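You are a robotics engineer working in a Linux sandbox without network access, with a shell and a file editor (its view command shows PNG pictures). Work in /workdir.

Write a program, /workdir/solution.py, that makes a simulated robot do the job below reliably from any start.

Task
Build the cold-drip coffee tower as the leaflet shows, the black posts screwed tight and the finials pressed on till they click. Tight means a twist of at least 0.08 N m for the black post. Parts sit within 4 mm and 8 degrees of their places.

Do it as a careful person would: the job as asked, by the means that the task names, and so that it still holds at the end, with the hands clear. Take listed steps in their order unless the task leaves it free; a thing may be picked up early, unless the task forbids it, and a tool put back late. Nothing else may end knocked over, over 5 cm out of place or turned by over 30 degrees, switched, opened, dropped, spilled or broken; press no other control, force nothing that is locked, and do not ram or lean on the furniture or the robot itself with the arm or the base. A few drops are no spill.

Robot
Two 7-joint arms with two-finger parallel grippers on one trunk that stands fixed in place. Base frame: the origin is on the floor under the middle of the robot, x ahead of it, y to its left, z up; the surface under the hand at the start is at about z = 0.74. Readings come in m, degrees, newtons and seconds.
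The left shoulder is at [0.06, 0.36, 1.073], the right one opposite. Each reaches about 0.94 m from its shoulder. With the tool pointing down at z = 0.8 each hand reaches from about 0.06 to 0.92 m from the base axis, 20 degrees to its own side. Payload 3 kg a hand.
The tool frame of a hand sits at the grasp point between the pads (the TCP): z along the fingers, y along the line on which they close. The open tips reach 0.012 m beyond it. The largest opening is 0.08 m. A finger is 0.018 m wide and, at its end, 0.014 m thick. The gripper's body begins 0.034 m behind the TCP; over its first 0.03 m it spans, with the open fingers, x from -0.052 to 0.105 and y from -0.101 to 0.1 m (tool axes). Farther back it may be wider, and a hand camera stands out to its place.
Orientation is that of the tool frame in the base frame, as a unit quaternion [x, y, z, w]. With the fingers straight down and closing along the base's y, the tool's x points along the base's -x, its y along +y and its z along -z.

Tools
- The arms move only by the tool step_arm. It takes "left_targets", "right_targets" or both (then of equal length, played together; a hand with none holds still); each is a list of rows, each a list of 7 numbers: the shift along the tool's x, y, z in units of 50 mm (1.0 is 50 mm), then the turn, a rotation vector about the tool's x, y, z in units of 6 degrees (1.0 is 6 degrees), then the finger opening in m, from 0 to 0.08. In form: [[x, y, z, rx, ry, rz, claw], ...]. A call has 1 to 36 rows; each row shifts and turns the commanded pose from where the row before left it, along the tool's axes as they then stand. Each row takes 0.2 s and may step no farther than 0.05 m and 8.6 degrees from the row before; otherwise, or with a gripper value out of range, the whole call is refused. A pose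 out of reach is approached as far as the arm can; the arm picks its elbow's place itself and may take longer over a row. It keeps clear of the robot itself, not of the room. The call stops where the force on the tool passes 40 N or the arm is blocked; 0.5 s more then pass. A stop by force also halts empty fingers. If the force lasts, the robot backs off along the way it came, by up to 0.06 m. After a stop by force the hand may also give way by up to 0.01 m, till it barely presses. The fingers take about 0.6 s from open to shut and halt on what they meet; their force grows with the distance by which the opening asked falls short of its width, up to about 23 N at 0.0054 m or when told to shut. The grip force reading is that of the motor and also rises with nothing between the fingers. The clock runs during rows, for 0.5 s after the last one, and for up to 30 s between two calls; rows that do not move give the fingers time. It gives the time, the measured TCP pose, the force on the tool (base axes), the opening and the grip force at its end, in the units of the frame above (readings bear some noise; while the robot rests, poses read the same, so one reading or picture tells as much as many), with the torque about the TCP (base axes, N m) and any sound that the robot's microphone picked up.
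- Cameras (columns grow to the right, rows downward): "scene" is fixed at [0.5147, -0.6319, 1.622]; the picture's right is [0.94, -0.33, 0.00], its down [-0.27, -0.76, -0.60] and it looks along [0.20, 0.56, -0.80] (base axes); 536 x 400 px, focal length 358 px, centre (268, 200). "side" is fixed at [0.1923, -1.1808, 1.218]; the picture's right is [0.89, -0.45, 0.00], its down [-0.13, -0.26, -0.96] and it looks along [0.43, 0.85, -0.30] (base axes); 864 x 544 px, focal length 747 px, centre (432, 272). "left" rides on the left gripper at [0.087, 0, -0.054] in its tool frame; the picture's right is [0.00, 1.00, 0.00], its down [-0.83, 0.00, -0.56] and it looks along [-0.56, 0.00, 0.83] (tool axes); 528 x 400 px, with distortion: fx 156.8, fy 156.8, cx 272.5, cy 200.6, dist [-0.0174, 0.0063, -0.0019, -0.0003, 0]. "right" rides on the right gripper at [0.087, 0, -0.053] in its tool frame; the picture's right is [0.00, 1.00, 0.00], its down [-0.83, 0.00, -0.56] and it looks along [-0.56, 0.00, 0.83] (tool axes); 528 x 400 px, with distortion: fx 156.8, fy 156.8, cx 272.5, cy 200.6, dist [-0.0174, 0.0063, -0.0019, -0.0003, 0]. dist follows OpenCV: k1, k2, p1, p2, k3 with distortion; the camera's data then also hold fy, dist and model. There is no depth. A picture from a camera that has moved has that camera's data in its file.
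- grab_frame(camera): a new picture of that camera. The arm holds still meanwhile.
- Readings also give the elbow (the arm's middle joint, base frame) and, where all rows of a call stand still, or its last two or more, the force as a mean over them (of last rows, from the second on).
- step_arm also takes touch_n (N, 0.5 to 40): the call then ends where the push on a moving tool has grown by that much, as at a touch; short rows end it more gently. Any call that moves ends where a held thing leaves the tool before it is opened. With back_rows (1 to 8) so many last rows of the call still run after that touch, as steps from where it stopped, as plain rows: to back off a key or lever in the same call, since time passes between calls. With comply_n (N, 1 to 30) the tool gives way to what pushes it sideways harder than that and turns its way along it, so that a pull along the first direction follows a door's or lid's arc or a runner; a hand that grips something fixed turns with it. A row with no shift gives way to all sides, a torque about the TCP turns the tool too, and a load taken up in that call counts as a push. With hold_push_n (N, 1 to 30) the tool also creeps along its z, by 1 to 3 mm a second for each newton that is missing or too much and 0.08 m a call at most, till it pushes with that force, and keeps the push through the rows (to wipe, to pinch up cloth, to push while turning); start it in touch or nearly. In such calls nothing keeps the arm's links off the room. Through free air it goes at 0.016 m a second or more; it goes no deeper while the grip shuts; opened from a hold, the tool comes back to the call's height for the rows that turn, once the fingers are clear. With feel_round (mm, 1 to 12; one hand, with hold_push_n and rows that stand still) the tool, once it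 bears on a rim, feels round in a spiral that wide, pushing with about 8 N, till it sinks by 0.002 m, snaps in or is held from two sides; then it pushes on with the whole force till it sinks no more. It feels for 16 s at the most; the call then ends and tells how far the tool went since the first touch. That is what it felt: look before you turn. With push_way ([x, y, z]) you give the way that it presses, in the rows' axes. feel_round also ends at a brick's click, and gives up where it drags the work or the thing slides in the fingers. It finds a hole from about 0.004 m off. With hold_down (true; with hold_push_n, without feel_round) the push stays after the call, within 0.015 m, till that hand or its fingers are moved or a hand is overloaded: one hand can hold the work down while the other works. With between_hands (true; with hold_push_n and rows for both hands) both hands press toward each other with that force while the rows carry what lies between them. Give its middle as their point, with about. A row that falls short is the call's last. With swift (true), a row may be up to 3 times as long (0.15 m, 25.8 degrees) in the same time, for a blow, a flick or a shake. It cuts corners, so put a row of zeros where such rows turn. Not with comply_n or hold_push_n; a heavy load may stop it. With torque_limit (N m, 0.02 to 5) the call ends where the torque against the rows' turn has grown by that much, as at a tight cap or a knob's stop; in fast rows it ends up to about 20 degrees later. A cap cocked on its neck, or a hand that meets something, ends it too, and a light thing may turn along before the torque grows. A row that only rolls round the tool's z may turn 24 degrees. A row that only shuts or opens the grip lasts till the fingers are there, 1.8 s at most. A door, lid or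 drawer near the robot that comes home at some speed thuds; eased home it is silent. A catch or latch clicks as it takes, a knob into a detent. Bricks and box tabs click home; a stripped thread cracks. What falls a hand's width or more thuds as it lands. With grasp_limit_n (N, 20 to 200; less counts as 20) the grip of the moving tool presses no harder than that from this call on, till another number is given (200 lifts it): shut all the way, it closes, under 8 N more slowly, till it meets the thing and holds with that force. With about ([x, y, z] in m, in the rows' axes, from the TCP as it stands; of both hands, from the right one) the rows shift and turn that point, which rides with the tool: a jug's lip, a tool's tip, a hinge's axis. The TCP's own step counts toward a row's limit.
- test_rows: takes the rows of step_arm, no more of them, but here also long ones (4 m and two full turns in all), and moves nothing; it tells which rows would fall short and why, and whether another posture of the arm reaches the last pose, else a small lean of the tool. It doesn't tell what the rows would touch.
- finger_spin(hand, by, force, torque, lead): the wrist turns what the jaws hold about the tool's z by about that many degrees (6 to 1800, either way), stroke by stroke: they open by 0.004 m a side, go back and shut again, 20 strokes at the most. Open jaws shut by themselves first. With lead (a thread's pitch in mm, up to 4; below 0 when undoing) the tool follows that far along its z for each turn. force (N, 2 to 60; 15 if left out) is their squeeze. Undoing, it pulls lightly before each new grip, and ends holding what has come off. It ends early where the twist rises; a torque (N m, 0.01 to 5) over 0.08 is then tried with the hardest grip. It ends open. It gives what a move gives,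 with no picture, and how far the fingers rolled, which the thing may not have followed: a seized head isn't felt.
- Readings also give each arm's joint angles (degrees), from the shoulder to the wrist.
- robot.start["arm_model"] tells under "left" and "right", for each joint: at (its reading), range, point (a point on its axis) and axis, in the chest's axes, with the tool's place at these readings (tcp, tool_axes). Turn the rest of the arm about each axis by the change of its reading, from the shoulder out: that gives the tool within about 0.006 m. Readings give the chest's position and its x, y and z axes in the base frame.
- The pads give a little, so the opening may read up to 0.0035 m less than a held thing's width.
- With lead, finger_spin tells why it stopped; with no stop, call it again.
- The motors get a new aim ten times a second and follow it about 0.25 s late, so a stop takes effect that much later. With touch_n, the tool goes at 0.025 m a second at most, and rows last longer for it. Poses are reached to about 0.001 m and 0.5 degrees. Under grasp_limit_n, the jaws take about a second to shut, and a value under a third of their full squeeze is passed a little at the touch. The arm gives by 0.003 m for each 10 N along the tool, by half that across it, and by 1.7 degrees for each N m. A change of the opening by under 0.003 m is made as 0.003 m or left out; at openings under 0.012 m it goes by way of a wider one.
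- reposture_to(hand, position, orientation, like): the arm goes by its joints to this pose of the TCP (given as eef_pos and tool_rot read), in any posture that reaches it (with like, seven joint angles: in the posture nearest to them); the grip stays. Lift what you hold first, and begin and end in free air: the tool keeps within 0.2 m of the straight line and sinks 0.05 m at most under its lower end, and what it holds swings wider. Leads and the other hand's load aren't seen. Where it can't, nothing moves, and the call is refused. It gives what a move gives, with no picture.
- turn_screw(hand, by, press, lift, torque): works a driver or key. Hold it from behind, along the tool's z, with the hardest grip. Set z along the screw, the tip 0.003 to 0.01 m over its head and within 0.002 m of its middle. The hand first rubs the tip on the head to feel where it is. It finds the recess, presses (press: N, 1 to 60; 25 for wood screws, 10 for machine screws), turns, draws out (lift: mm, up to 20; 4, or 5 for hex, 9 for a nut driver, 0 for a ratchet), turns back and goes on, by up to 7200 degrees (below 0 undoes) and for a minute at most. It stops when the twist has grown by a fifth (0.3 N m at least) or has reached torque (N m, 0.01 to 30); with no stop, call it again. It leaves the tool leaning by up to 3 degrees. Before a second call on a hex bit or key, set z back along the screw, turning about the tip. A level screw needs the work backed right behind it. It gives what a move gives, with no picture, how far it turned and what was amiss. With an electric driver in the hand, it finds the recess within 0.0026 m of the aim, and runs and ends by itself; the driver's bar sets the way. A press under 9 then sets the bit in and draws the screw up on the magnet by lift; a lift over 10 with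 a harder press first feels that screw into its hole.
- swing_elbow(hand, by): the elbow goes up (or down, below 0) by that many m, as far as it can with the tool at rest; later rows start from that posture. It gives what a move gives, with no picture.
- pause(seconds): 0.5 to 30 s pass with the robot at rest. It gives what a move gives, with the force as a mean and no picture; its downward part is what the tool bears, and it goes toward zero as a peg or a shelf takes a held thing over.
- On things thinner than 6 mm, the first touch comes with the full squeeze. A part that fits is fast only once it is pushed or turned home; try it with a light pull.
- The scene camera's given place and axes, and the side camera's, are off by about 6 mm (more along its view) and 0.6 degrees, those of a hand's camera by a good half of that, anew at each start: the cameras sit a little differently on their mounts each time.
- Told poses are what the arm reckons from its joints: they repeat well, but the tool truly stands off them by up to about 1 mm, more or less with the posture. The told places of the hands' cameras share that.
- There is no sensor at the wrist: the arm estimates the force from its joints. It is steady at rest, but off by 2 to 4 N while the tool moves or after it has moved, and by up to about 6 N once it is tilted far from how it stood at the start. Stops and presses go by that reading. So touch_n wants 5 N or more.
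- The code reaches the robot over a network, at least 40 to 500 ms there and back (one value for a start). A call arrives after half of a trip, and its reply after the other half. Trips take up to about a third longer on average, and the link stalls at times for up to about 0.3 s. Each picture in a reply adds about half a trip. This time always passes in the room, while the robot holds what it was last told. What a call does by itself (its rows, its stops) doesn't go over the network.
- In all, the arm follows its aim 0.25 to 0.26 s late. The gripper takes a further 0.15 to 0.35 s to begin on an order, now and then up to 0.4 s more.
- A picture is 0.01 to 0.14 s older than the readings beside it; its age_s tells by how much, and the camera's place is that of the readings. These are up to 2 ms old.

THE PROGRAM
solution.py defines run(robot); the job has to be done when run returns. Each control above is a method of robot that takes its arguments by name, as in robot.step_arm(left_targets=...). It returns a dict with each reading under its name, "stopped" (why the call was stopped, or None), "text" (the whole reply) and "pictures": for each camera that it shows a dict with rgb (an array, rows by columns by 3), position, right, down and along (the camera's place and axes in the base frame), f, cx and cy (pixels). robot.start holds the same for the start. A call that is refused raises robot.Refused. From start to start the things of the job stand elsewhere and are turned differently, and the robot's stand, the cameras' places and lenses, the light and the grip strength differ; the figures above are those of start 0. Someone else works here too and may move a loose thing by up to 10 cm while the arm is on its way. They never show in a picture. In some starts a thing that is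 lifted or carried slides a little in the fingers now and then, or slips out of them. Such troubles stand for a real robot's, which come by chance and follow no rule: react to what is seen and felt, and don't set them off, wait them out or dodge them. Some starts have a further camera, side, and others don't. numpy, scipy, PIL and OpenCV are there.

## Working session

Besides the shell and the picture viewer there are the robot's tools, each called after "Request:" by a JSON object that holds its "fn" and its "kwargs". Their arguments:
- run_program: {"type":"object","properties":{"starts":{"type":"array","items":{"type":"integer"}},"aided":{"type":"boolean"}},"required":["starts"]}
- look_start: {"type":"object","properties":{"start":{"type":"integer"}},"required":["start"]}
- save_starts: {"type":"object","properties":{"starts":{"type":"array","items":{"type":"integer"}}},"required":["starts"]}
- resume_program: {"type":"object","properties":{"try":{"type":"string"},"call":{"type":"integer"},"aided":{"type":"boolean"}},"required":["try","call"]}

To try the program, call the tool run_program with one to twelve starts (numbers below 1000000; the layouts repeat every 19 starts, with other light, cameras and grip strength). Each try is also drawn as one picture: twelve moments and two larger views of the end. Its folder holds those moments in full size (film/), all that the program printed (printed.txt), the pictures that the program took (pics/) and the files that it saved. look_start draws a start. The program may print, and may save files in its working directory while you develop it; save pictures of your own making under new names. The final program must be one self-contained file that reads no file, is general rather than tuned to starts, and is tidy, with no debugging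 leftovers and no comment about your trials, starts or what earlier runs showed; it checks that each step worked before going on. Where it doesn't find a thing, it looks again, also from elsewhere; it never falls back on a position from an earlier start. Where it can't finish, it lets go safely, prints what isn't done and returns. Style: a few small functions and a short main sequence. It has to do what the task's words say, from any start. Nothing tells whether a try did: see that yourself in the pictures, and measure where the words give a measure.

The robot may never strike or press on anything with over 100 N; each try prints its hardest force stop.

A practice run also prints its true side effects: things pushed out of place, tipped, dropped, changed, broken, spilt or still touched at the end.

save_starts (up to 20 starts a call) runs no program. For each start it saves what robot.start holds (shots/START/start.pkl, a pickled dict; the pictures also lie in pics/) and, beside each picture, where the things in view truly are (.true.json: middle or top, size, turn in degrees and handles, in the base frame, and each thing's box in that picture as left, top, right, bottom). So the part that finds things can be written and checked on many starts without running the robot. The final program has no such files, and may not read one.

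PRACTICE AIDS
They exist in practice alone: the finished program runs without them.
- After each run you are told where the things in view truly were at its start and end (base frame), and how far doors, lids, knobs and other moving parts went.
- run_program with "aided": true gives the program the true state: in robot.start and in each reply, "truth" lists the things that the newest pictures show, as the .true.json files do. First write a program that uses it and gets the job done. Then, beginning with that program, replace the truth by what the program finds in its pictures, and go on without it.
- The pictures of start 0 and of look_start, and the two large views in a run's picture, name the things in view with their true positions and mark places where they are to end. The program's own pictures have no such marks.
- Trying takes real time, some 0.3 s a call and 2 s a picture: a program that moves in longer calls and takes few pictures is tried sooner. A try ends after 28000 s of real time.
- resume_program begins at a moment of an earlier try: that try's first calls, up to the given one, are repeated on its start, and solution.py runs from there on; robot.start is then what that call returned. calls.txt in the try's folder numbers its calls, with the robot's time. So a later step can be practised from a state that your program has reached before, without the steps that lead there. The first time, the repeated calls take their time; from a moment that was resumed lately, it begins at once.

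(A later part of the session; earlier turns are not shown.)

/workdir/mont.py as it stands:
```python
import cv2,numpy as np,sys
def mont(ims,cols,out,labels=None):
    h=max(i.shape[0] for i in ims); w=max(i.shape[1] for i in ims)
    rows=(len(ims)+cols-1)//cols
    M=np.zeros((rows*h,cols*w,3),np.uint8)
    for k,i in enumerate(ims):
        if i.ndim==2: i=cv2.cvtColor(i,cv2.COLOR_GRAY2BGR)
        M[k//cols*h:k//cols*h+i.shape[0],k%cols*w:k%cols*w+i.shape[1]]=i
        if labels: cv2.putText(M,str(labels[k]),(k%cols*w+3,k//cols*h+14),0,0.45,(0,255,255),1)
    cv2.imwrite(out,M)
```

```bash
cd /workdir && for s in 122 123 131; do echo "=== $s"; grep -v '^   #' runs/015_start$s/log.txt | tail -22 | cut -c1-220; done; cat t26.py; cat t30.py
```

```text
=== 122
#228 743s found brass post pic 60 sup 0.94 moved [-0.1  0.3 -0.3] [-0.   0.1 -0. ] err [-0.8 -0.8 -0.3] tilt 0
===== #228 743s plan brass post cost 0.83 left take [699.2 247.2 820. ] yaw 20 pitch 0 put [745.  -42.3 954. ] yaw -26 pitch 0
#230 747s take brass post pic 61 sup 0.87 moved [-0.1 -0.2  0. ] [ 0.  0. -0.] err [-0.9 -1.   0. ] tilt 0
#236 760s held brass post pic 62 sup 0.84 moved [ 0.2  0.4 -0.4] [ 0.2  0.1 -0. ] err [-0.6  0.4  0.4] tilt 1
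#236 760s tower base pic 62 sup 0.71 moved [0.4 0.  0. ] [0.  0.  0.2] err [ 0.6 -0.2 -0. ] tilt 0 yaw -0.3
#238 764s down brass post f [-1.9  0.4  1.3] open 15.2 height -0.1
#242 768s tower base pic 63 sup 0.77 moved [0.3 0.  0. ] [ 0.   0.  -0.1] err [ 0.8 -0.2 -0. ] tilt 0 yaw -0.4
#242 768s check brass post pic 63 sup 0.80 moved [-0.3  0.1 -0.2] [ 0.  0. -0.] err [ 0.3 -0.  -0.2] tilt 0
===== #242 768s plan brass post cost 0.11 left take [762.3 314.3 832. ] yaw -20 pitch 0 put [645.5   5.5 954. ] yaw -35 pitch 0
#244 772s take brass post pic 64 sup 0.80 moved [ 0.2 -0.3  0. ] [0. 0. 0.] err [-0.5 -1.   0. ] tilt 0
Trying again: the brass post has slipped in the fingers.
Trying again: the brass post has slipped in the fingers.
Trying again: the brass post has slipped in the fingers.
Trying again: the brass post has slipped in the fingers.
Trying again: the brass post has slipped in the fingers.
Trying again: the brass post has slipped in the fingers.
Trying again: the brass post has slipped in the fingers.
Trying again: the brass post has slipped in the fingers.
Stopped: the same step keeps going wrong. Not done: brass post, brass post, shelf, finial, finial, finial, flask, lid, needle
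The hands are not clear: the brass post has slipped in the fingers.
wall 1533 sim 812 calls 265
peak MB 287
=== 123
      finial [ 537.7 -286.1  740. ] 0 
      finial [ 460.3 -335.   740. ] 0 
      flask [ 504.  -591.6  740. ] 0 err [2.  0.4 0. ] tilt 0
      carafe [ 718.7 -259.5  740. ] 0 err [0.7 2.5 0. ] tilt 0
      cup [ 620.3 -483.6  740. ] 0 err [2.3 1.4 0. ] tilt 0
      sprinkler [468.7 -66.4 740. ] 0 err [ 1.7 -0.4  0. ] tilt 0
      filter [ 773.2 -142.1  740. ] 0 err [0.2 0.9 0. ] tilt 0
===== #43 79s plan black post cost 0.25 left take [567.6 322.5 852. ] yaw -20 pitch 0 put [602.9 -41.2 860. ] yaw -34 pitch 0
#45 93s take black post pic 20 sup 0.84 moved [-0.3 -0.2  0. ] [0. 0. 0.] err [ 0.4 -0.7  0. ] tilt 0
DROP black post row 1 of 18 at [552.  296.  882.9] height 42
Trying again: the black post has slipped in the fingers.
Trying again: the black post has slipped in the fingers.
Trying again: the black post has slipped in the fingers.
Trying again: the black post has slipped in the fingers.
Trying again: the black post has slipped in the fingers.
Trying again: the black post has slipped in the fingers.
Trying again: the black post has slipped in the fingers.
Trying again: the black post has slipped in the fingers.
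Stopped: the same step keeps going wrong. Not done: black post, black post, black post, carafe, shelf, cup, filter, sprinkler, brass post, brass post, brass post, shelf, finial, finial, finial, flask, lid, needle
The hands are not clear: the black post has slipped in the fingers.
wall 228 sim 127 calls 68
peak MB 293
=== 131
      cup [ 692.8 -424.9  740. ] 0 err [0.8 0.1 0. ] tilt 0
      sprinkler [ 488.8 -520.5  740. ] 0 err [0.8 1.5 0. ] tilt 0
      filter [ 573.5 -308.5  740. ] 0 err [-0.5  0.5  0. ] tilt 0
===== #42 73s slide base cost 0.13 right take [584.1 -97.8 775. ] yaw 30 pitch 0 put [564.1 -67.8 775. ] yaw 30 pitch 0
#46 94s take base pic 20 sup 0.80 moved [0.5 0.2 0. ] [ 0.  0. -0.] err [ 0.5 -0.2  0. ] tilt 0 yaw 0.2
#50 100s slid base f [ 1.1 -3.2  2.9] open 5.9 height 0.0
#56 110s found base pic 22 sup 0.83 moved [ -6.1 -10.4   0. ] [  0.    0.  -10.5] err [-0.5 -0.2  0. ] tilt 0 yaw 0.8
===== #56 110s plan black post cost 0.25 left take [675.3 286.5 852. ] yaw 10 pitch 0 put [675.6 -71.4 860. ] yaw -31 pitch 0
#59 120s take black post pic 23 sup 0.73 moved [-0.3  0.4  0. ] [0. 0. 0.] 
DROP black post row 6 of 17 at [680.3 134.5 882.8] height 42
Trying again: the black post has slipped in the fingers.
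Trying again: the black post has slipped in the fingers.
Trying again: the black post has slipped in the fingers.
Trying again: the black post has slipped in the fingers.
Trying again: the black post has slipped in the fingers.
Trying again: the black post has slipped in the fingers.
Trying again: the black post has slipped in the fingers.
Trying again: the black post has slipped in the fingers.
Stopped: the same step keeps going wrong. Not done: black post, black post, black post, carafe, shelf, cup, filter, sprinkler, brass post, brass post, brass post, shelf, finial, finial, finial, flask, lid, needle
The hands are not clear: the black post has slipped in the fingers.
wall 267 sim 155 calls 82
peak MB 293
from dv import *
import sys
R=Rec(sys.argv[1]); a,b=int(sys.argv[2]),int(sys.argv[3]); side=3 if len(sys.argv)>4 and sys.argv[4]=='l' else 4
for r in R.R['arms']:
    if a<=r[0]<=b:
        x=r[side]; print(r[0],'%.1f'%r[1],r[2],x[:3]*1e3,'F',x[17:20],'T',x[20:23],'op %.1f'%(x[23]*1e3))
from dv import *
import sys
# show fits: args run:pic[:tag[:which]] ...
ims=[]; C={}
for a in sys.argv[1:]:
    r,n,*t=a.split(':'); R=C.setdefault(r,Rec(r.replace('_','_start'))); im=R.show(int(n),t[0] if t else None,int(t[1]) if len(t)>1 else 4,size=320); cv2.putText(im,r,(4,310),0,.5,(255,255,0),1); ims.append(im)
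sheet(ims,'a',min(5,len(ims)))
```

```bash
cd /workdir && for s in 119 126 129; do echo "=== $s"; grep -v '^   #' runs/015_start$s/log.txt | grep -v '^      ' | tail -32 | cut -c1-200; done; cat dv.py
```

```text
=== 119
#311 1023s found filter pic 83 sup 0.32 moved [ -1.6 -43.8 -13.4] [170.7  -0.2  56.9] lean 105
#311 1023s guess filter pic 83 sup 0.34 moved [0. 0. 0.] [0. 0. 0.] lean 106
#317 1035s guess filter pic 86 sup 0.31 moved [0. 0. 0.] [0. 0. 0.] lean 113
#317 1035s guess filter pic 86 sup 0.31 moved [0. 0. 0.] [0. 0. 0.] lean 108
#323 1055s guess filter pic 89 sup 0.39 moved [0. 0. 0.] [0. 0. 0.] lean 111
#327 1073s found filter pic 91 sup 0.27 moved [ 20.6  23.1 -24. ] [  45.2 -100.6  -31.9] 
#327 1073s guess filter pic 91 sup 0.38 moved [0. 0. 0.] [0. 0. 0.] 
#331 1081s found filter pic 93 sup 0.32 moved [ 4.   1.6 -1.4] [-3.6  5.1  0.2] lean 6
#339 1103s guess filter pic 96 sup 0.38 moved [0. 0. 0.] [0. 0. 0.] 
#343 1120s found filter pic 98 sup 0.37 moved [-0.7  0.1 -8.8] [-2.2 -1.1 -0. ] 
#343 1120s guess filter pic 98 sup 0.37 moved [0. 0. 0.] [0. 0. 0.] lean 106
#347 1128s found filter pic 100 sup 0.41 moved [18.9 -4.2 13.5] [-45.5   6.  -15.7] lean 112
#355 1146s guess filter pic 103 sup 0.39 moved [0. 0. 0.] [0. 0. 0.] lean 109
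#359 1162s found filter pic 105 sup 0.29 moved [ 21.6  24.2 -21.1] [ 61.9 -95.5 -43.5] 
#359 1162s guess filter pic 105 sup 0.37 moved [0. 0. 0.] [0. 0. 0.] lean 106
#363 1169s found filter pic 107 sup 0.40 moved [-1.1  0.5  3.1] [-17.7   3.1  -5.7] lean 110
#370 1187s guess filter pic 110 sup 0.44 moved [0. 0. 0.] [0. 0. 0.] lean 116
#374 1203s found filter pic 112 sup 0.27 moved [  4.9  23.8 -34.9] [  43.2 -111.6  -28.6] 
#374 1203s guess filter pic 112 sup 0.22 moved [0. 0. 0.] [0. 0. 0.] lean 110
#380 1215s guess filter pic 115 sup 0.51 moved [0. 0. 0.] [0. 0. 0.] lean 101
#384 1232s found filter pic 117 sup 0.32 moved [  3.1 -20.6 -18.2] [-83.6 -75.1  66. ] 
#384 1232s guess filter pic 117 sup 0.51 moved [0. 0. 0.] [0. 0. 0.] lean 6
#390 1249s found filter pic 119 sup 0.33 moved [ 2.5 -6.2  0.1] [-3.2  0.6 -0. ] 
#397 1268s guess filter pic 122 sup 0.48 moved [0. 0. 0.] [0. 0. 0.] lean 107
#401 1286s found filter pic 124 sup 0.37 moved [2.7 0.2 0.6] [-14.3   3.5  -4.7] lean 110
#401 1286s guess filter pic 124 sup 0.28 moved [0. 0. 0.] [0. 0. 0.] lean 109
#407 1298s guess filter pic 127 sup 0.37 moved [0. 0. 0.] [0. 0. 0.] lean 106
#411 1315s found filter pic 129 sup 0.36 moved [12.8 -1.6 -0.6] [-0.7 -1.9 -0.2] lean 105
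#411 1315s guess filter pic 129 sup 0.27 moved [0. 0. 0.] [0. 0. 0.] lean 110
Stopped: the filter is not to be found. Not done: filter, sprinkler, brass post, brass post, brass post, shelf, finial, finial, finial, flask, lid, needle
wall 2252 sim 1322 calls 413
peak MB 291
=== 126
#111 508s guess carafe pic 32 sup 0.37 moved [0. 0. 0.] [0. 0. 0.] lean 93
#117 537s found carafe pic 34 sup 0.31 moved [ 7.2 10.6 -4.2] [11.1 -1.   0.4] lean 92
#117 537s guess carafe pic 34 sup 0.36 moved [0. 0. 0.] [0. 0. 0.] lean 90
#122 552s found carafe pic 36 sup 0.28 moved [11.  64.3  2.8] [81.   2.4  1.4] lean 92
#131 573s guess carafe pic 39 sup 0.32 moved [0. 0. 0.] [0. 0. 0.] miderr [  3.8   6.3 -20.3] lean 94 true 25
#131 573s guess carafe pic 39 sup 0.32 moved [0. 0. 0.] [0. 0. 0.] lean 93
#140 601s guess carafe pic 42 sup 0.35 moved [0. 0. 0.] [0. 0. 0.] lean 90
#144 616s found carafe pic 44 sup 0.27 moved [-79.6  40.1   0.3] [176.8   0.    2.2] lean 91
#144 616s guess carafe pic 44 sup 0.34 moved [0. 0. 0.] [0. 0. 0.] lean 93
#152 634s guess carafe pic 47 sup 0.35 moved [0. 0. 0.] [0. 0. 0.] lean 89
#152 634s guess carafe pic 47 sup 0.35 moved [0. 0. 0.] [0. 0. 0.] lean 93
#161 662s guess carafe pic 50 sup 0.35 moved [0. 0. 0.] [0. 0. 0.] lean 90
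#165 678s found carafe pic 52 sup 0.25 moved [ 24.2 -50.6  21.8] [92.1  0.9  1.1] lean 91
#165 678s guess carafe pic 52 sup 0.30 moved [0. 0. 0.] [0. 0. 0.] lean 87
#174 697s guess carafe pic 55 sup 0.24 moved [0. 0. 0.] [0. 0. 0.] miderr [  3.2 -48.2   0.6] lean 91 true 25
#174 697s guess carafe pic 55 sup 0.23 moved [0. 0. 0.] [0. 0. 0.] lean 87
#180 715s guess carafe pic 58 sup 0.29 moved [0. 0. 0.] [0. 0. 0.] lean 94
#180 715s guess carafe pic 58 sup 0.25 moved [0. 0. 0.] [0. 0. 0.] lean 90
#188 740s guess carafe pic 61 sup 0.41 moved [0. 0. 0.] [0. 0. 0.] lean 88
#192 756s found carafe pic 63 sup 0.26 moved [ 42.1 -39.6  10. ] [-76.4   1.8   0.9] lean 90
#192 756s guess carafe pic 63 sup 0.34 moved [0. 0. 0.] [0. 0. 0.] lean 89
#198 768s guess carafe pic 66 sup 0.38 moved [0. 0. 0.] [0. 0. 0.] lean 91
#202 785s found carafe pic 68 sup 0.22 moved [-19.4 -54.2  13.3] [65.6 -0.   0.5] lean 90
#202 785s guess carafe pic 68 sup 0.26 moved [0. 0. 0.] [0. 0. 0.] lean 92
#210 804s guess carafe pic 71 sup 0.40 moved [0. 0. 0.] [0. 0. 0.] lean 92
#214 820s found carafe pic 73 sup 0.23 moved [  9.3 -12.    2.9] [ 4.4 -2.5  0. ] lean 89
#214 820s guess carafe pic 73 sup 0.24 moved [0. 0. 0.] [0. 0. 0.] lean 86
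#220 831s guess carafe pic 76 sup 0.23 moved [0. 0. 0.] [0. 0. 0.] lean 93
#220 831s guess carafe pic 76 sup 0.23 moved [0. 0. 0.] [0. 0. 0.] lean 92
Stopped: the carafe is not to be found. Not done: carafe, shelf, cup, filter, sprinkler, brass post, brass post, brass post, shelf, finial, finial, finial, flask, lid, needle
wall 1473 sim 844 calls 221
peak MB 290
=== 129
===== #132 554s plan shelf cost 0.01 left take [547.2 110.7 753.5] yaw -25 pitch 0 put [627.5 -89.4 877.5] yaw -58 pitch 0
#135 564s take shelf pic 38 sup 0.86 moved [0.2 0.2 0. ] [ 0.   0.  -0.1] err [-0.2 -0.5  0. ] tilt 0 yaw 0.4
#141 576s held shelf pic 39 sup 0.74 moved [ 1.  -0.1  0.1] [-0.1  0.1  0.2] err [0.8 0.2 0.7] tilt 1 yaw 0.3
#141 576s tower base pic 39 sup 0.84 moved [-0.5  0.2  0. ] [ 0.  0. -0.] err [0.6 0.5 0. ] tilt 0 yaw 0.3
#143 582s down shelf f [ 1.1 -2.2 -0.7] open 15.5 height -0.1
#147 586s tower base pic 40 sup 0.79 moved [-0.5 -0.1  0. ] [0.  0.  0.1] err [0.1 0.4 0. ] tilt 0 yaw 0.4
#147 586s check shelf pic 40 sup 0.78 moved [-0.3 -0.2  0.1] [0. 0. 0.] err [0.3 0.2 0.1] tilt 0 yaw 0.4
===== #147 586s plan cup cost 0.00 right take [ 526.3 -436.6  792. ] yaw -10 pitch 0 put [ 599.1 -106.6  912. ] yaw 22 pitch 0
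#150 595s take cup pic 41 sup 0.69 moved [-1.5  0.3  0. ] [0. 0. 0.] err [-0.2 -0.3  0. ] tilt 0
#156 609s held cup pic 42 sup 0.82 moved [-0.  -0.4 -1.3] [0.1 0.2 0. ] err [ 0.2 -0.2 -0.1] tilt 0
#156 609s tower base pic 42 sup 0.71 moved [ 0.4 -0.1  0. ] [ 0.   0.  -0.1] err [0.5 0.3 0. ] tilt 0 yaw 0.3
#158 613s down cup f [-1.3  1.4 -0.5] open 57.7 height 9.6
#160 615s held cup pic 43 sup 0.81 moved [-0.1  0.2  0.3] [-0.   0.1 -0. ] err [-0.7 -0.4 -0.7] tilt 0
#160 615s tower base pic 43 sup 0.73 moved [0.4 0.4 0. ] [ 0.  0. -0.] err [0.8 0.7 0. ] tilt 0 yaw 0.3
#162 620s down cup f [-0.3 -1.3  0.6] open 57.7 height -0.6
#166 623s tower base pic 44 sup 0.68 moved [ 0.2 -0.1  0. ] [ 0.   0.  -0.1] err [1.  0.6 0. ] tilt 0 yaw 0.2
#166 623s check cup pic 44 sup 0.93 moved [ 1.3  0.3 -0.9] [0. 0. 0.] err [ 0.3 -0.1 -0.9] tilt 0
===== #166 623s plan filter cost 0.58 right take [ 437.4 -379.5  791. ] yaw 0 pitch 0 put [ 600.  -106.4  914. ] yaw 22 pitch 0
#169 628s take filter pic 45 sup 0.44 moved [-1.4 -1.7  0. ] [0. 0. 0.] err [-0.  -0.2  0. ] tilt 0
#175 640s held filter pic 46 sup 0.67 moved [-0.1 -0.1  0.2] [ 0.   0.2 -0. ] err [ 0.6 -0.7 -0. ] tilt 0
#175 640s tower base pic 46 sup 0.65 moved [ 0.3 -0.   0. ] [0.  0.  0.1] err [1.3 0.5 0. ] tilt 0 yaw 0.3
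#177 648s down filter f [-0.7 -0.2 -0.4] open 11.8 height 0.4
===== #179 651s plan sprinkler cost 0.60 right take [ 783.3 -169.   759. ] yaw 10 pitch 0 put [ 600.3 -106.5  933. ] yaw 22 pitch 0
#181 654s take sprinkler pic 47 sup 0.63 moved [ 0.6 -0.9  0. ] [0. 0. 0.] err [-0.1  0.1  0. ] tilt 0
DROP sprinkler row 5 of 10 at [ 672.4 -133.5  939.4] height 181
Trying again: the sprinkler has slipped in the fingers.
#197 681s guess sprinkler pic 50 sup 0.61 moved [0. 0. 0.] [0. 0. 0.] miderr [ 1.2  0.4 -1.6] lean 176 true 180
#201 691s found sprinkler pic 52 sup 0.51 moved [-0.9 -1.3  0.6] [-1.5 -1.4 -0.1] miderr [ 0.5 -0.7 -1. ] lean 177 true 180
===== #201 691s plan sprinkler cost inf None
Stopped: the sprinkler lies upside down. Not done: sprinkler, brass post, brass post, brass post, shelf, finial, finial, finial, flask, lid, needle
wall 1300 sim 696 calls 202
peak MB 294
from sol import *
from mont import mont
import pickle,time
np.set_printoptions(precision=2,suppress=True,linewidth=170)
STARTS=(19,20,21,22,23,24,25,29,30,32)
NAME={'tower base':'base','three-armed shelf':'shelf','brass finial':'finial','ceramic filter':'filter','sprinkler plate':'sprinkler','flask lid':'lid','drip needle':'needle','small carafe':'carafe','grounds cup':'cup','water flask':'flask','black post':'black post','brass post':'brass post'}
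def load(s): return pickle.load(open(f'runs/008_start{s}/d1.pkl','rb'))
def tpose(t):
    p=np.array([*t['centre'][:2],t['foot_top_z'][0]]); k=NAME[t['name']]
    if k=='shelf': p-=0.016*heading(t['yaw']+90)
    return upright(p,t['yaw']+90)
def view(c,fix=None):
    return View(c,told_camera(c)@(fix or Pose([0,0,0])),Pose(*c['tool']),c['open'])
def overlay(v,items,half=None,z=5,gain=1.0,cam=None,size=400):
    cam=cam or v.camera
    uvs=[]
    for shape,pose in items:
        o=shape.outline(pose.inverse().apply(cam.p)); uvs.append(v.project(pose.apply(o.points),cam))
    uv=np.vstack(uvs); c=(uv.min(0)+uv.max(0))/2; half=half or np.ptp(uv,axis=0).max()/2+8
    z=size/2/half
    M=np.array([[z,0,size/2-z*c[0]],[0,z,size/2-z*c[1]]])
    im=cv2.warpAffine(np.clip(np.clip(v.rgb[...,::-1],0,9)**0.8*200*gain,0,255).astype(np.uint8),M,(size,size),flags=cv2.INTER_CUBIC)
    for (u,w),s in zip(uv,v.sees(uv)): cv2.circle(im,(int(round((u*z+M[0,2])*8)),int(round((w*z+M[1,2])*8))),8,(0,255,0) if s else (0,0,255),-1,cv2.LINE_AA,3)
    return im
CAMPLAY=np.array([3*MM,3*MM,4*MM,.5,.5,.5])
def calib(p,T,side):
    vs=[view(c) for k,c in p.items() if k[:2]=='c'+side]
    t=[t for t in T if t['name']=='tower base'][0] if side=='R' else sorted([t for t in T if t['name']=='three-armed shelf'],key=lambda t:t['centre'][0])[0]
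    f=fit(SHAPES[NAME[t['name']]],tpose(t),vs,[5*MM,5*MM,.3*MM,0,0,3],(8,6,4,3,2,2,2),CAMPLAY)
    return f,tpose(t),vs,SHAPES[NAME[t['name']]]
class Rec:
    def __init__(s,run):
        import glob
        s.R=pickle.load(open(glob.glob(f'runs/{run}*/rec.pkl')[-1],'rb')); s.pics=s.R['pics']
        s.fits=[(f[0],f[1],f[2],Pose(*f[3]),Pose(*f[4]),f[5]) for f in s.R['fits'] if len(f)==6]
    def pic(s,n): return dict(s.pics[n],rgb=cv2.imdecode(s.pics[n]['rgb'],1))
    def view(s,n,mount=None):
        c=s.pic(n); return View(c,told_camera(c)@mount if mount else Pose(*c['camera']) if 'camera' in c else told_camera(c)@Pose(*c['mount']),Pose(*c['tool']),c['open'])
    def show(s,n,tag=None,which=4,**kw):
        f=[f for f in s.fits if f[0]==n and tag in(None,f[1])][0]
        im=overlay(s.view(n),[(shape_of(f[2],f[which]),f[which])],**kw)
        cv2.putText(im,'%d %s %.2f'%(n,f[1],f[5]),(4,16),0,.55,(255,255,0),2); return im
def sheet(ims,name,cols=5):
    ims=list(ims); ims+=[ims[0]*0]*(-len(ims)%cols)
    cv2.imwrite(f'pics/{name}.png',np.vstack([np.hstack(ims[i:i+cols]) for i in range(0,len(ims),cols)]))
```

```bash
cd /workdir && grep -v '^   #' runs/015_start119/log.txt | grep -v '^      ' | grep -n -A14 'plan filter' | head -50 | cut -c1-200; grep -v '^   #' runs/015_start126/log.txt | grep -B3 -A8 DROP | cut -c1-200; grep -h -A3 DROP runs/015_start1{14,15,18,19,24,27,28}/log.txt | grep -v '^   #' | cut -c1-170
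```

```text
77:===== #250 846s plan filter cost 0.00 right take [502.1 -13.8 791. ] yaw 30 pitch 0 put [655.3 -48.5 914. ] yaw 25 pitch 0
78-#252 850s take filter pic 63 sup 0.59 moved [-0.3  0.5  0. ] [0. 0. 0.] err [-0.2 -0.3  0. ] tilt 0
79-#258 861s held filter pic 64 sup 0.69 moved [-0.2  0.1  0.3] [-0.1  0.1 -0. ] err [-1.  -0.2  0.6] tilt 0
80-#258 861s tower base pic 64 sup 0.62 moved [0.3 0.5 0. ] [0.  0.  0.1] err [-0.4  0.9 -0. ] tilt 0 yaw 0.5
81-#260 869s down filter f [-0.1  0.3  1.3] open 11.5 height 4.3
82-Trying again: the filter has slipped in the fingers.
83-#270 887s guess filter pic 67 sup 0.50 moved [0. 0. 0.] [0. 0. 0.] 
84-#274 901s found filter pic 69 sup 0.38 moved [ 6.9  5.2 -9.4] [-0.6 -2.2 -0. ] 
85-#274 901s guess filter pic 69 sup 0.48 moved [0. 0. 0.] [0. 0. 0.] lean 108
86-#280 917s found filter pic 71 sup 0.39 moved [-10.   13.6 -20.3] [114.3 -56.8 -81.9] 
87-#287 936s guess filter pic 74 sup 0.50 moved [0. 0. 0.] [0. 0. 0.] lean 109
88-#292 960s found filter pic 76 sup 0.39 moved [-24.8  14.7 -20.6] [114.2 -55.6 -81.8] 
89-#292 960s guess filter pic 76 sup 0.43 moved [0. 0. 0.] [0. 0. 0.] 
90-#298 978s found filter pic 78 sup 0.38 moved [ 0.6 -0.6 -0.6] [ 3.4  3.8 -0. ] 
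91-#306 1000s guess filter pic 81 sup 0.36 moved [0. 0. 0.] [0. 0. 0.] lean 111
#92 472s check black post pic 28 sup 0.90 moved [-0.  -0.3  0.1] [ 0.  0. -0.] 
===== #92 472s plan carafe cost 0.76 right take [ 732.7 -114.9  830. ] yaw 30 pitch 0 put [664.9  50.8 850. ] yaw 3 pitch 0
#95 482s take carafe pic 29 sup 0.67 moved [-0.2 -0.6  0. ] [0. 0. 0.] err [-0.4  0.4  0. ] tilt 0
DROP carafe row 5 of 10 at [712.1 -19.3 899.4] height 69
Trying again: the carafe has slipped in the fingers.
#111 508s guess carafe pic 32 sup 0.37 moved [0. 0. 0.] [0. 0. 0.] lean 93
#117 537s found carafe pic 34 sup 0.31 moved [ 7.2 10.6 -4.2] [11.1 -1.   0.4] lean 92
#117 537s guess carafe pic 34 sup 0.36 moved [0. 0. 0.] [0. 0. 0.] lean 90
#122 552s found carafe pic 36 sup 0.28 moved [11.  64.3  2.8] [81.   2.4  1.4] lean 92
#131 573s guess carafe pic 39 sup 0.32 moved [0. 0. 0.] [0. 0. 0.] miderr [  3.8   6.3 -20.3] lean 94 true 25
#131 573s guess carafe pic 39 sup 0.32 moved [0. 0. 0.] [0. 0. 0.] lean 93
#140 601s guess carafe pic 42 sup 0.35 moved [0. 0. 0.] [0. 0. 0.] lean 90
DROP carafe row 2 of 11 at [578.3  -9.2 865.7] height 36
Trying again: the carafe has slipped in the fingers.
#141 573s guess carafe pic 41 sup 0.75 moved [0. 0. 0.] [0. 0. 0.] err [0.3 1.3 0.3] tilt 0
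#145 588s found carafe pic 43 sup 0.71 moved [-0.1 -1.  -1.3] [-0.3  0.1  0. ] err [ 0.2  0.3 -1. ] tilt 0
--
DROP lid row 10 of 21 at [ 636.3 -187.8  817.5] height 59
Trying again: the lid has slipped in the fingers.
#461 1204s guess lid pic 107 sup 0.96 moved [0. 0. 0.] [0. 0. 0.] err [1.  0.8 0.2] tilt 0
#465 1212s found lid pic 109 sup 0.86 moved [-0.1 -0.3 -1.3] [-0.5 -1.8 -0. ] err [ 0.9  0.5 -1.1] tilt 0
--
DROP needle row 2 of 26 at [ 735.7 -286.8  901.9] height 42
Trying again: the needle has slipped in the fingers.
#497 1266s guess needle pic 116 sup 0.61 moved [0. 0. 0.] [0. 0. 0.] miderr [ 1.4 -0.2 -5.2] lean 88 true 94
#501 1277s found needle pic 118 sup 0.64 moved [-0.  -0.8  2. ] [-0.   1.2  0. ] miderr [ 1.4 -1.  -4.5] lean 89 true 94
--
DROP cup row 5 of 21 at [ 756.4 -363.1  858.4] height 66
Trying again: the cup has slipped in the fingers.
#173 639s guess cup pic 43 sup 0.87 moved [0. 0. 0.] [0. 0. 0.] err [-0.6 -0.2 -0.8] tilt 0
#177 655s found cup pic 45 sup 0.81 moved [ 0.3 -0.2 -0.5] [-0.  -0.1 -0. ] err [-0.3 -0.5 -1.4] tilt 0
--
DROP finial row 4 of 26 at [ 729.4 -498.9  785.5] height 29
Trying again: the finial has slipped in the fingers.
#307 900s guess finial pic 71 sup 0.94 moved [0. 0. 0.] [0. 0. 0.] 
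#311 909s found finial pic 73 sup 0.94 moved [ 0.3 -0.3 -0.4] [-0.5  0.5  0. ] 
--
DROP flask row 1 of 11 at [ 822.2 -334.6  860.3] height 26
Trying again: the flask has slipped in the fingers.
#366 1010s guess flask pic 83 sup 0.79 moved [0. 0. 0.] [0. 0. 0.] err [-0.  -0.1 -1. ] tilt 0
#370 1026s found flask pic 85 sup 0.74 moved [ 0.   0.3 -0.2] [ 0.1 -0.  -0. ] err [-0.   0.2 -1.2] tilt 0
--
DROP carafe row 6 of 11 at [733.5 -86.4 898.8] height 68
Trying again: the carafe has slipped in the fingers.
#129 574s guess carafe pic 35 sup 0.47 moved [0. 0. 0.] [0. 0. 0.] lean 91
#133 591s found carafe pic 37 sup 0.40 moved [-9.4 84.8  0.2] [173.   -0.2   0.3] lean 89
--
DROP shelf row 2 of 9 at [742.7 138.7 861. ] height 107
Trying again: the shelf has slipped in the fingers.
#259 912s guess shelf pic 78 sup 0.81 moved [0. 0. 0.] [0. 0. 0.] miderr [16.1 -5.8  2.1] lean 10 true 11
#264 926s found shelf pic 80 sup 0.44 moved [-0.4  0.2 -5.3] [ 7.  -3.8  0.1] miderr [15.8 -6.3 -3.2] lean 2 true 11
--
DROP filter row 3 of 13 at [ 554.6 -105.8  835.6] height 45
Trying again: the filter has slipped in the fingers.
#366 1118s guess filter pic 104 sup 0.45 moved [0. 0. 0.] [0. 0. 0.] 
#372 1145s found filter pic 106 sup 0.37 moved [-19.1   4.2  26.6] [ -7.2 111.8   2.4] lean 113
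--
DROP black post row 5 of 18 at [604.2 170.1 880.9] height 42
Trying again: the black post has slipped in the fingers.
#77 171s guess black post pic 26 sup 0.89 moved [0. 0. 0.] [0. 0. 0.] err [ 0.2 -0.1 -0.5] tilt 0
#81 185s found black post pic 28 sup 0.94 moved [0.1 0.  0.4] [-0. -0. -0.] err [ 0.3 -0.1 -0.2] tilt 0
--
DROP cup row 3 of 22 at [ 512.4 -426.1  822.3] height 30
Trying again: the cup has slipped in the fingers.
#229 795s guess cup pic 57 sup 0.86 moved [0. 0. 0.] [0. 0. 0.] err [-0.7 -0.4 -1.6] tilt 0
#233 811s found cup pic 59 sup 0.89 moved [0.2 0.  0.3] [ 0.1 -0.  -0. ] err [-0.5 -0.4 -1.4] tilt 0
--
DROP filter row 9 of 38 at [ 845.5 -113.4  827.5] height 37
Trying again: the filter has slipped in the fingers.
#76 160s guess filter pic 26 sup 0.70 moved [0. 0. 0.] [0. 0. 0.] err [ 0.7 -1.2  0.4] tilt 0
#80 176s found filter pic 28 sup 0.65 moved [-0.2  0.1 -0.4] [-0.9  1.4 -0. ] err [ 0.6 -1.1 -0. ] tilt 0
--
DROP carafe row 5 of 13 at [580.9 -31.6 865.7] height 35
Trying again: the carafe has slipped in the fingers.
#165 651s guess carafe pic 47 sup 0.70 moved [0. 0. 0.] [0. 0. 0.] err [1.3 0.2 0.5] tilt 0
#173 686s found carafe pic 49 sup 0.70 moved [ 0.  -0.1 -0.9] [-0.1 -0.2 -0. ] err [ 1.3  0.1 -0.3] tilt 0
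--
DROP shelf row 1 of 11 at [790.6 146.9 793.2] height 39
Trying again: the shelf has slipped in the fingers.
#208 743s guess shelf pic 56 sup 0.85 moved [0. 0. 0.] [0. 0. 0.] err [-0.7 -0.9  0.3] tilt 0 yaw 0.0
#212 754s found shelf pic 58 sup 0.79 moved [ 0.4  0.2 -0.5] [ 0.4  0.9 -0.1] err [-0.3 -0.8 -0.2] tilt 0 yaw -0.1
--
DROP cup row 1 of 23 at [ 527.1 -398.5  820.8] height 29
Trying again: the cup has slipped in the fingers.
#145 606s guess cup pic 38 sup 0.85 moved [0. 0. 0.] [0. 0. 0.] err [-0.  -0.4 -1.6] tilt 0
#149 622s found cup pic 40 sup 0.83 moved [-0.1 -0.4 -0.1] [-0.2 -0.1 -0. ] err [-0.1 -0.8 -1.7] tilt 0
--
DROP finial row 1 of 7 at [622.4 149.  955.8] height 200
Trying again: the finial has slipped in the fingers.
#273 880s guess finial pic 65 sup 0.56 moved [0. 0. 0.] [0. 0. 0.] err [ 0.3 -0.2  0. ] tilt 0
#277 887s found finial pic 67 sup 0.89 moved [ 0.2  0.5 -0.2] [ 0.8 -0.8 -0. ] err [ 0.5  0.2 -0.2] tilt 0
--
DROP flask row 1 of 17 at [ 537.6 -277.2  864.4] height 31
Trying again: the flask has slipped in the fingers.
#353 1038s guess flask pic 80 sup 0.81 moved [0. 0. 0.] [0. 0. 0.] err [-0.3  0.2 -1.4] tilt 0
#357 1054s found flask pic 82 sup 0.14 moved [ 8.5 58.4 59.4] [ 81.7  62.9 -78.9] lean 92
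--
DROP filter row 4 of 19 at [ 653.7 -382.4  857. ] height 66
Trying again: the filter has slipped in the fingers.
#177 602s guess filter pic 45 sup 0.64 moved [0. 0. 0.] [0. 0. 0.] err [ 0.3  0.  -0.6] tilt 0
#181 618s found filter pic 47 sup 0.62 moved [-0.6 -0.   0.2] [-0.2  0.5 -0. ] err [-0.3 -0.  -0.3] tilt 0
--
DROP brass post row 7 of 16 at [667.6 134.8 866.4] height 47
Trying again: the brass post has slipped in the fingers.
#228 695s guess brass post pic 56 sup 0.89 moved [0. 0. 0.] [0. 0. 0.] miderr [0.3 0.2 0.8] lean 90 true 90
#232 706s found brass post pic 58 sup 0.74 moved [-0.2  0.2 -0.4] [-0.2 -0.2 -0. ] miderr [0.3 0.4 0.6] lean 90 true 90
--
DROP needle row 9 of 15 at [ 621.9 -176.1 1072.9] height 213
Trying again: the needle has slipped in the fingers.
#419 1031s guess needle pic 93 sup 0.54 moved [0. 0. 0.] [0. 0. 0.] miderr [-0.4  2.2 -1.3] lean 86 true 87
#423 1042s found needle pic 95 sup 0.74 moved [ 0.4 -4.1  3.3] [ 2.   1.6 -0.1] miderr [-0.3  0.2  0.2] lean 87 true 87
```

```bash
cd /workdir && python t26.py 015_start119 252 266; grep -n '^   #2[56][0-9] ' runs/015_start119/log.txt | cut -c1-250; sed -n 250,266p runs/015_start119/calls.txt | cut -c1-200; cat runs/015_start119/printed.txt | head; ls runs/015_start119
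```

```text
253 851.7 step_arm [501.4 -13.  806.8] F [ 0.1 -0.2  0.4] T [-0.06 -0.07  0.15] op 29.4
254 853.5 step_arm [501.7 -13.2 791.4] F [ 0.2 -1.1  1.3] T [-0.01 -0.02  0.05] op 29.4
255 854.9 step_arm [501.7 -13.3 791.6] F [ 0.3 -1.   1.4] T [-0.01 -0.03  0.05] op 12.0
256 857.0 step_arm [501.9 -13.7 821.8] F [-0.8 -0.3 -0.3] T [-0.06  0.01 -0.01] op 12.0
257 860.8 step_arm [666.4 -43.5 982.9] F [ 0.2  0.1 -0.1] T [-0.08  0.2   0.16] op 12.0
259 862.4 step_arm [655.5 -48.  975.9] F [ 0.4 -0.4  0.1] T [-0.03  0.17  0.04] op 12.0
260 868.6 step_arm [657.1 -47.7 918.6] F [-0.1  0.3  1.3] T [-0.14  0.08 -0.01] op 11.5
261 872.5 step_arm [665.4 -43.6 983.3] F [-0.5 -0.7  1.3] T [-0.05 -0.05 -0.02] op 0.0
262 873.5 step_arm [665.4 -43.6 983.4] F [-0.3 -0.6  1.3] T [-0.05 -0.03 -0.01] op 0.0
263 874.9 step_arm [665.4 -43.6 983.4] F [-0.3 -0.7  1.3] T [-0.05 -0.02 -0.01] op 17.0
264 876.0 step_arm [ 665.6  -43.9 1018. ] F [-0.4 -0.5  0.4] T [-0.08  0.07  0.05] op 17.0
265 878.6 step_arm [665.3 -43.3 960.4] F [ 0.2 -0.5  1.4] T [0.   0.11 0.08] op 80.0
115:   #260 869s step_arm T {'stopped in row 27 (right hand)': "the force on the tool changed by as much as was asked; the commanded pose now lies on the row's line, as far along as the tool got"}
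117:   #261 872s step_arm stopped in row 15 (right hand): the held thing left the tool; the commanded pose is now the measured one {'stopped in row 15 (right hand)': 'the held thing left the tool; the commanded pose is now the measured one'}
250 846.8 s grab_frame
251 849.6 s step_arm
252 849.9 s grab_frame
253 851.7 s step_arm
254 853.5 s step_arm
255 854.9 s step_arm
256 857.0 s step_arm
257 860.8 s step_arm
258 861.1 s grab_frame
259 862.4 s step_arm
260 868.6 s step_arm
261 872.5 s step_arm
262 873.5 s step_arm
263 874.9 s step_arm
264 876.0 s step_arm
265 878.6 s step_arm
266 879.0 s grab_frame
calls.txt
film
film.png
log.txt
pics
printed.txt
rec.pkl
solution.py
```

```bash
cd /workdir && for s in 118 124 127 128 114 115; do echo "== $s"; grep -v '^   #' runs/015_start$s/log.txt | grep -v '^      ' | grep -E -B2 -A0 'Trying again: the [a-z ]* (does|has not|is not|has to)|Trying again: the (left|right)' | cut -c1-190; tail -2 runs/015_start$s/log.txt | head -1; done
```

```text
== 118
#195 778s held carafe pic 63 sup 0.62 moved [ 0.  -0.3 -5.4] [-0.   0.9  0. ] miderr [ 0.6 -0.6 -4.9] lean 92 true 91
#197 783s down carafe f [ 1.3  0.2 -1.6] open 47.3 height -5.0
Trying again: the carafe has to be looked at anew.
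--
#300 985s tower base pic 89 sup 0.79 moved [0.  0.1 0. ] [ 0.  0. -0.] err [ 0.6  1.1 -0. ] tilt 0 yaw -0.2
#302 989s down shelf f [ 0.6 -1.3  1.3] open 15.3 height 27.1
Trying again: the shelf does not go into its place.
--
===== #419 1276s plan brass post cost 0.25 left take [566.5 305.8 832. ] yaw 30 pitch 0 put [757.2  -2.4 954. ] yaw -29 pitch 0
#422 1285s take brass post pic 119 sup 0.38 moved [ -4.2 -15.6   0. ] [0. 0. 0.] err [ -3.6 -14.8   0. ] tilt 0
Trying again: the brass post has not come between the fingers.
--
===== #532 1518s aside finial cost 3.39 left take [ 563.4 -274.2  756.3] yaw -160 pitch 28 put [ 503.4 -174.2  756.3] yaw -150 pitch 28
#535 1533s take finial pic 143 sup 0.22 moved [  1.  -15.3   0. ] [0. 0. 0.] 
Trying again: the finial is not where it was.
wall 3437 sim 1871 calls 675
== 124
===== #131 569s plan carafe cost 0.83 right take [591.  -99.9 830. ] yaw 70 pitch 0 put [690.2  13.1 850. ] yaw 7 pitch 0
#134 579s take carafe pic 38 sup 0.08 moved [-14.8  10.    0. ] [0. 0. 0.] 
Trying again: the carafe is not where it was.
--
#418 1154s tower base pic 107 sup 0.80 moved [0.1 0.  0. ] [ 0.  0. -0.] err [-0.8 -0.2 -0. ] tilt 0 yaw 0.3
#420 1158s down shelf f [-1.2 -0.6  1.6] open 15.1 height 21.9
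Trying again: the shelf does not go into its place.
wall 2795 sim 1489 calls 580
== 127
wall 2195 sim 1189 calls 417
== 128
wall 2161 sim 1114 calls 456
== 114
wall 2609 sim 1344 calls 531
== 115
wall 2222 sim 1176 calls 445
```

```bash
cd /workdir && grep -v '^   #' runs/015_start124/log.txt | grep -v '^      ' | grep -B34 -A16 'does not go' | cut -c1-160 | grep -v tower; echo; grep -v '^   #' runs/015_start118/log.txt | grep -v '^      ' | grep -B34 -A16 'does not go' | cut -c1-160 | grep -v tower | head -40
```

```text
#368 1069s found brass post pic 95 sup 0.90 moved [ 0.1 -0.3 -1. ] [-0.3 -0.1 -0. ] err [-0.8 -1.  -0.5] tilt 0
===== #368 1069s plan brass post cost 0.08 left take [765.2 324.  820. ] yaw -0 pitch 0 put [665.2 -46.  954. ] yaw -113 pitch 0
#370 1073s take brass post pic 96 sup 0.91 moved [0.2 0.7 0. ] [0. 0. 0.] err [-0.6 -0.3  0. ] tilt 0
#376 1088s held brass post pic 97 sup 0.94 moved [-0.2 -0.4  0.5] [ 0.  -0.2 -0. ] err [-0.8  0.3  0.4] tilt 0
#378 1093s down brass post f [-0.7 -0.5  0.9] open 15.4 height 0.7
#382 1097s check brass post pic 98 sup 0.89 moved [ 0.1  0.3 -0.1] [0. 0. 0.] err [-0.9 -1.  -0.1] tilt 0
===== #382 1097s plan shelf cost 0.04 left take [698.8 193.7 753.5] yaw -69 pitch 0 put [702.6  42.6 973.5] yaw -23 pitch 0
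#384 1101s take shelf pic 99 sup 0.76 moved [-0.2  0.8  0. ] [0.  0.  0.1] err [-0.5  0.1  0. ] tilt 0 yaw 0.2
#390 1113s held shelf pic 100 sup 0.25 moved [ 0.6  0.2 -1.1] [-0.1 -0.   0.1] err [-0.6 -0.4  2.2] tilt 1 yaw 5.6
#392 1117s down shelf f [-0.5 -0.2  0. ] open 15.3 height 22.1
#394 1119s held shelf pic 101 sup 0.28 moved [ 0.5  0.2 -1. ] [-0.  -0.1  0.3] err [-0.5 -0.7  1. ] tilt 0 yaw 5.9
#396 1123s down shelf f [ 0.3 -1.   1.4] open 15.2 height 22.1
#398 1125s held shelf pic 102 sup 0.29 moved [ 0.5  0.  -1.1] [-0.2  0.1  0.5] err [-0.  -0.9  1. ] tilt 0 yaw 6.0
#400 1128s down shelf f [-0.6  0.2  2.3] open 15.2 height 22.0
#402 1131s held shelf pic 103 sup 0.27 moved [ 0.5  0.2 -1.2] [-0.2  0.6  0.3] err [-0.2 -0.5  2.1] tilt 1 yaw 5.6
#404 1135s down shelf f [-0.3  0.3  1.3] open 15.1 height 22.0
#406 1137s held shelf pic 104 sup 0.32 moved [ 0.1  0.3 -1.2] [-0.2  0.5 -0.1] err [-0.4 -0.1  1.4] tilt 1 yaw 5.2
#408 1140s down shelf f [-0.4 -1.6  2. ] open 15.1 height 21.9
#410 1142s held shelf pic 105 sup 0.31 moved [ 0.6  0.2 -1.5] [-0.1 -0.   0.3] err [-0.4 -0.6  0.9] tilt 0 yaw 5.6
#412 1146s down shelf f [-0.6 -1.   1.1] open 15.2 height 22.1
#414 1148s held shelf pic 106 sup 0.27 moved [ 0.5  0.  -0.5] [ 0.  -0.2  0.4] err [-1.  -0.1  2.1] tilt 0 yaw 6.0
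#416 1152s down shelf f [ 0.2 -0.1  1.1] open 15.1 height 22.1
#418 1154s held shelf pic 107 sup 0.31 moved [ 0.4  0.1 -1.3] [-0.2  0.4  0.3] err [-0.2 -0.1  1.8] tilt 1 yaw 5.8
#420 1158s down shelf f [-1.2 -0.6  1.6] open 15.1 height 21.9
Trying again: the shelf does not go into its place.
#434 1187s guess shelf pic 110 sup 0.85 moved [0. 0. 0.] [0. 0. 0.] err [-0.5 -0.4  0.4] tilt 0 yaw 0.3
#438 1198s found shelf pic 112 sup 0.83 moved [ 0.1  0.1 -0.6] [ 0.4  0.7 -0.1] err [-0.4 -0.3 -0.2] tilt 0 yaw 0.2
===== #438 1198s plan shelf cost 0.05 left take [699.3 190.4 753.5] yaw -75 pitch 0 put [702.7  42.7 973.5] yaw -23 pitch 0
#440 1201s take shelf pic 113 sup 0.78 moved [0.2 0.3 0. ] [0. 0. 0.] err [-0.3  0.   0. ] tilt 0 yaw 0.2
#446 1213s held shelf pic 114 sup 0.73 moved [-0.5  0.9 -0.6] [ 0.   0.  -1.3] err [ 0.1 -0.  -0.4] tilt 0 yaw 0.6
#448 1219s down shelf f [-0.6  0.4  2. ] open 15.7 height -0.1
#452 1222s check shelf pic 115 sup 0.70 moved [0.3 0.3 0.1] [0. 0. 0.] err [-0.4  0.9  0.1] tilt 0 yaw 0.1
===== #452 1222s plan finial cost 0.87 right take [ 535.5 -321.8  756. ] yaw 0 pitch 7 put [754.   21.3 987. ] yaw 127 pitch 7
#456 1232s take finial pic 116 sup 0.82 moved [1.1 0.1 0. ] [0. 0. 0.] 
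Trying again: the finial has slipped in the fingers.
#469 1253s guess finial pic 119 sup 0.97 moved [0. 0. 0.] [0. 0. 0.] 
#473 1262s found finial pic 121 sup 0.91 moved [ 0.1 -0.2  1.1] [-0.6  0.3  0. ] 
===== #473 1262s plan finial cost 0.87 right take [ 536.2 -317.4  756. ] yaw 10 pitch 7 put [754.   21.3 987. ] yaw 127 pitch 7
#478 1275s take finial pic 122 sup 0.88 moved [0.6 0.2 0. ] [0. 0. 0.] 

#239 874s check carafe pic 74 sup 0.66 moved [ 0.5 -0.4 -0.8] [0. 0. 0.] err [ 0.4  0.5 -0.8] tilt 0
===== #239 874s plan shelf cost 0.01 left take [749.9 186.6 753.5] yaw 5 pitch 0 put [708.8  25.1 877.5] yaw -29 pitch 0
#243 885s take shelf pic 75 sup 0.76 moved [1.4 0.5 0. ] [ 0.   0.  -0.2] err [0.8 0.6 0. ] tilt 0 yaw 0.1
DROP shelf row 2 of 9 at [742.7 138.7 861. ] height 107
Trying again: the shelf has slipped in the fingers.
#259 912s guess shelf pic 78 sup 0.81 moved [0. 0. 0.] [0. 0. 0.] miderr [16.1 -5.8  2.1] lean 10 true 11
#264 926s found shelf pic 80 sup 0.44 moved [-0.4  0.2 -5.3] [ 7.  -3.8  0.1] miderr [15.8 -6.3 -3.2] lean 2 true 11
===== #264 926s plan shelf cost 0.07 left take [742.6 152.8 757.3] yaw 4 pitch 0 put [708.8  25.1 877.5] yaw -29 pitch 0
#266 930s take shelf pic 81 sup 0.38 moved [-0.4  0.2  0. ] [0. 0. 0.] miderr [15.4 -6.4 -3.2] lean 0 true 11
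#272 942s held shelf pic 82 sup 0.17 moved [ 0.4  0.4 -0.2] [-0.2 -0.7 -0.3] err [-0.4  0.4  3.3] tilt 1 yaw 3.4
#274 946s down shelf f [ 0.6 -1.   2.5] open 15.5 height 27.0
#276 949s held shelf pic 83 sup 0.24 moved [0.8 0.5 0.3] [-0.1 -0.7 -0.5] err [-0.3  0.9  3.9] tilt 1 yaw 3.6
#278 953s down shelf f [ 1.2 -0.4  0.1] open 15.3 height 26.9
#280 955s held shelf pic 84 sup 0.22 moved [ 0.5  0.2 -1. ] [0.3 0.5 0.2] err [-0.1  0.5  2.2] tilt 1 yaw 3.9
#282 959s down shelf f [ 1.1 -1.   1.4] open 15.3 height 26.4
#284 961s held shelf pic 85 sup 0.25 moved [0.7 0.3 0.5] [-0.1 -0.4 -0. ] err [ 0.  -0.   3.5] tilt 0 yaw 3.6
#286 965s down shelf f [ 1.1 -0.2  1.2] open 15.3 height 26.9
#288 967s held shelf pic 86 sup 0.24 moved [-0.1  0.3 -1.2] [-0.2 -0.1 -0.3] err [-1.2 -0.1  1.8] tilt 0 yaw 3.4
#290 971s down shelf f [ 0.3 -0.6  2.7] open 15.3 height 26.5
#292 973s held shelf pic 87 sup 0.22 moved [ 0.1  0.2 -1.1] [-0.2 -0.1  0. ] err [-1.2  0.1  1.9] tilt 0 yaw 3.9
#294 977s down shelf f [ 0.5 -2.1  2. ] open 15.3 height 26.7
#296 979s held shelf pic 88 sup 0.26 moved [ 0.5  0.2 -1.7] [-0.3 -0.2  0.3] err [-0.  -0.2  2. ] tilt 0 yaw 4.2
#298 983s down shelf f [ 0.9 -1.7  2.3] open 15.5 height 26.0
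#300 985s held shelf pic 89 sup 0.19 moved [0.2 0.2 0.3] [-0.  -0.3 -0.6] err [-0.8  0.1  4.4] tilt 1 yaw 2.8
#302 989s down shelf f [ 0.6 -1.3  1.3] open 15.3 height 27.1
Trying again: the shelf does not go into its place.
#315 1015s guess shelf pic 92 sup 0.78 moved [0. 0. 0.] [0. 0. 0.] miderr [15.  -7.1  2. ] lean 10 true 11
#319 1027s found shelf pic 94 sup 0.46 moved [-0.3  0.4 -4.9] [ 6.3 -3.6 -0.1] miderr [14.6 -7.3 -2.8] lean 3 true 11
===== #319 1027s plan shelf cost 0.00 left take [746.7 153.9 757.7] yaw -0 pitch 0 put [709.4  25.4 877.5] yaw -29 pitch 0
#321 1032s take shelf pic 95 sup 0.41 moved [-0.6 -0.5  0. ] [ 0.   0.  -0.2] miderr [14.  -8.  -2.8] lean 0 true 11
#327 1043s held shelf pic 96 sup 0.52 moved [0.5 0.5 0.6] [0.4 0.7 0.1] err [ 0.  -0.   3.1] tilt 2 yaw -0.1
#329 1049s down shelf f [ 1.4 -2.8  2.1] open 15.7 height 0.9
#333 1053s check shelf pic 97 sup 0.65 moved [ 0.2 -0.1  0. ] [0. 0. 0.] err [0.7 0.2 0. ] tilt 0 yaw -0.4
===== #333 1053s plan cup cost 0.00 right take [ 803.6 -370.1  792. ] yaw 0 pitch 0 put [693.8  -3.4 912. ] yaw 31 pitch 0
#336 1062s take cup pic 98 sup 0.70 moved [-0.1 -0.5  0. ] [0. 0. 0.] err [-0.5  0.4  0. ] tilt 0
#342 1078s held cup pic 99 sup 0.70 moved [-0.   0.2  0.1] [-0.  -0.1  0. ] err [-0.6 -0.1 -0.1] tilt 0
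#344 1083s down cup f [ 1.7 -2.6  0.8] open 57.8 height 0.4
#348 1087s check cup pic 100 sup 0.95 moved [ 0.7  0.3 -0.7] [0. 0. 0.] err [ 0.1 -0.3 -0.7] tilt 0
```

```bash
cd /workdir && python t30.py 015_118:119 015_118:119:take:3 015_118:78 015_118:80 015_118:143 015_127:82:found:3 2>&1 | tail -3
```

```text
(no output)
```

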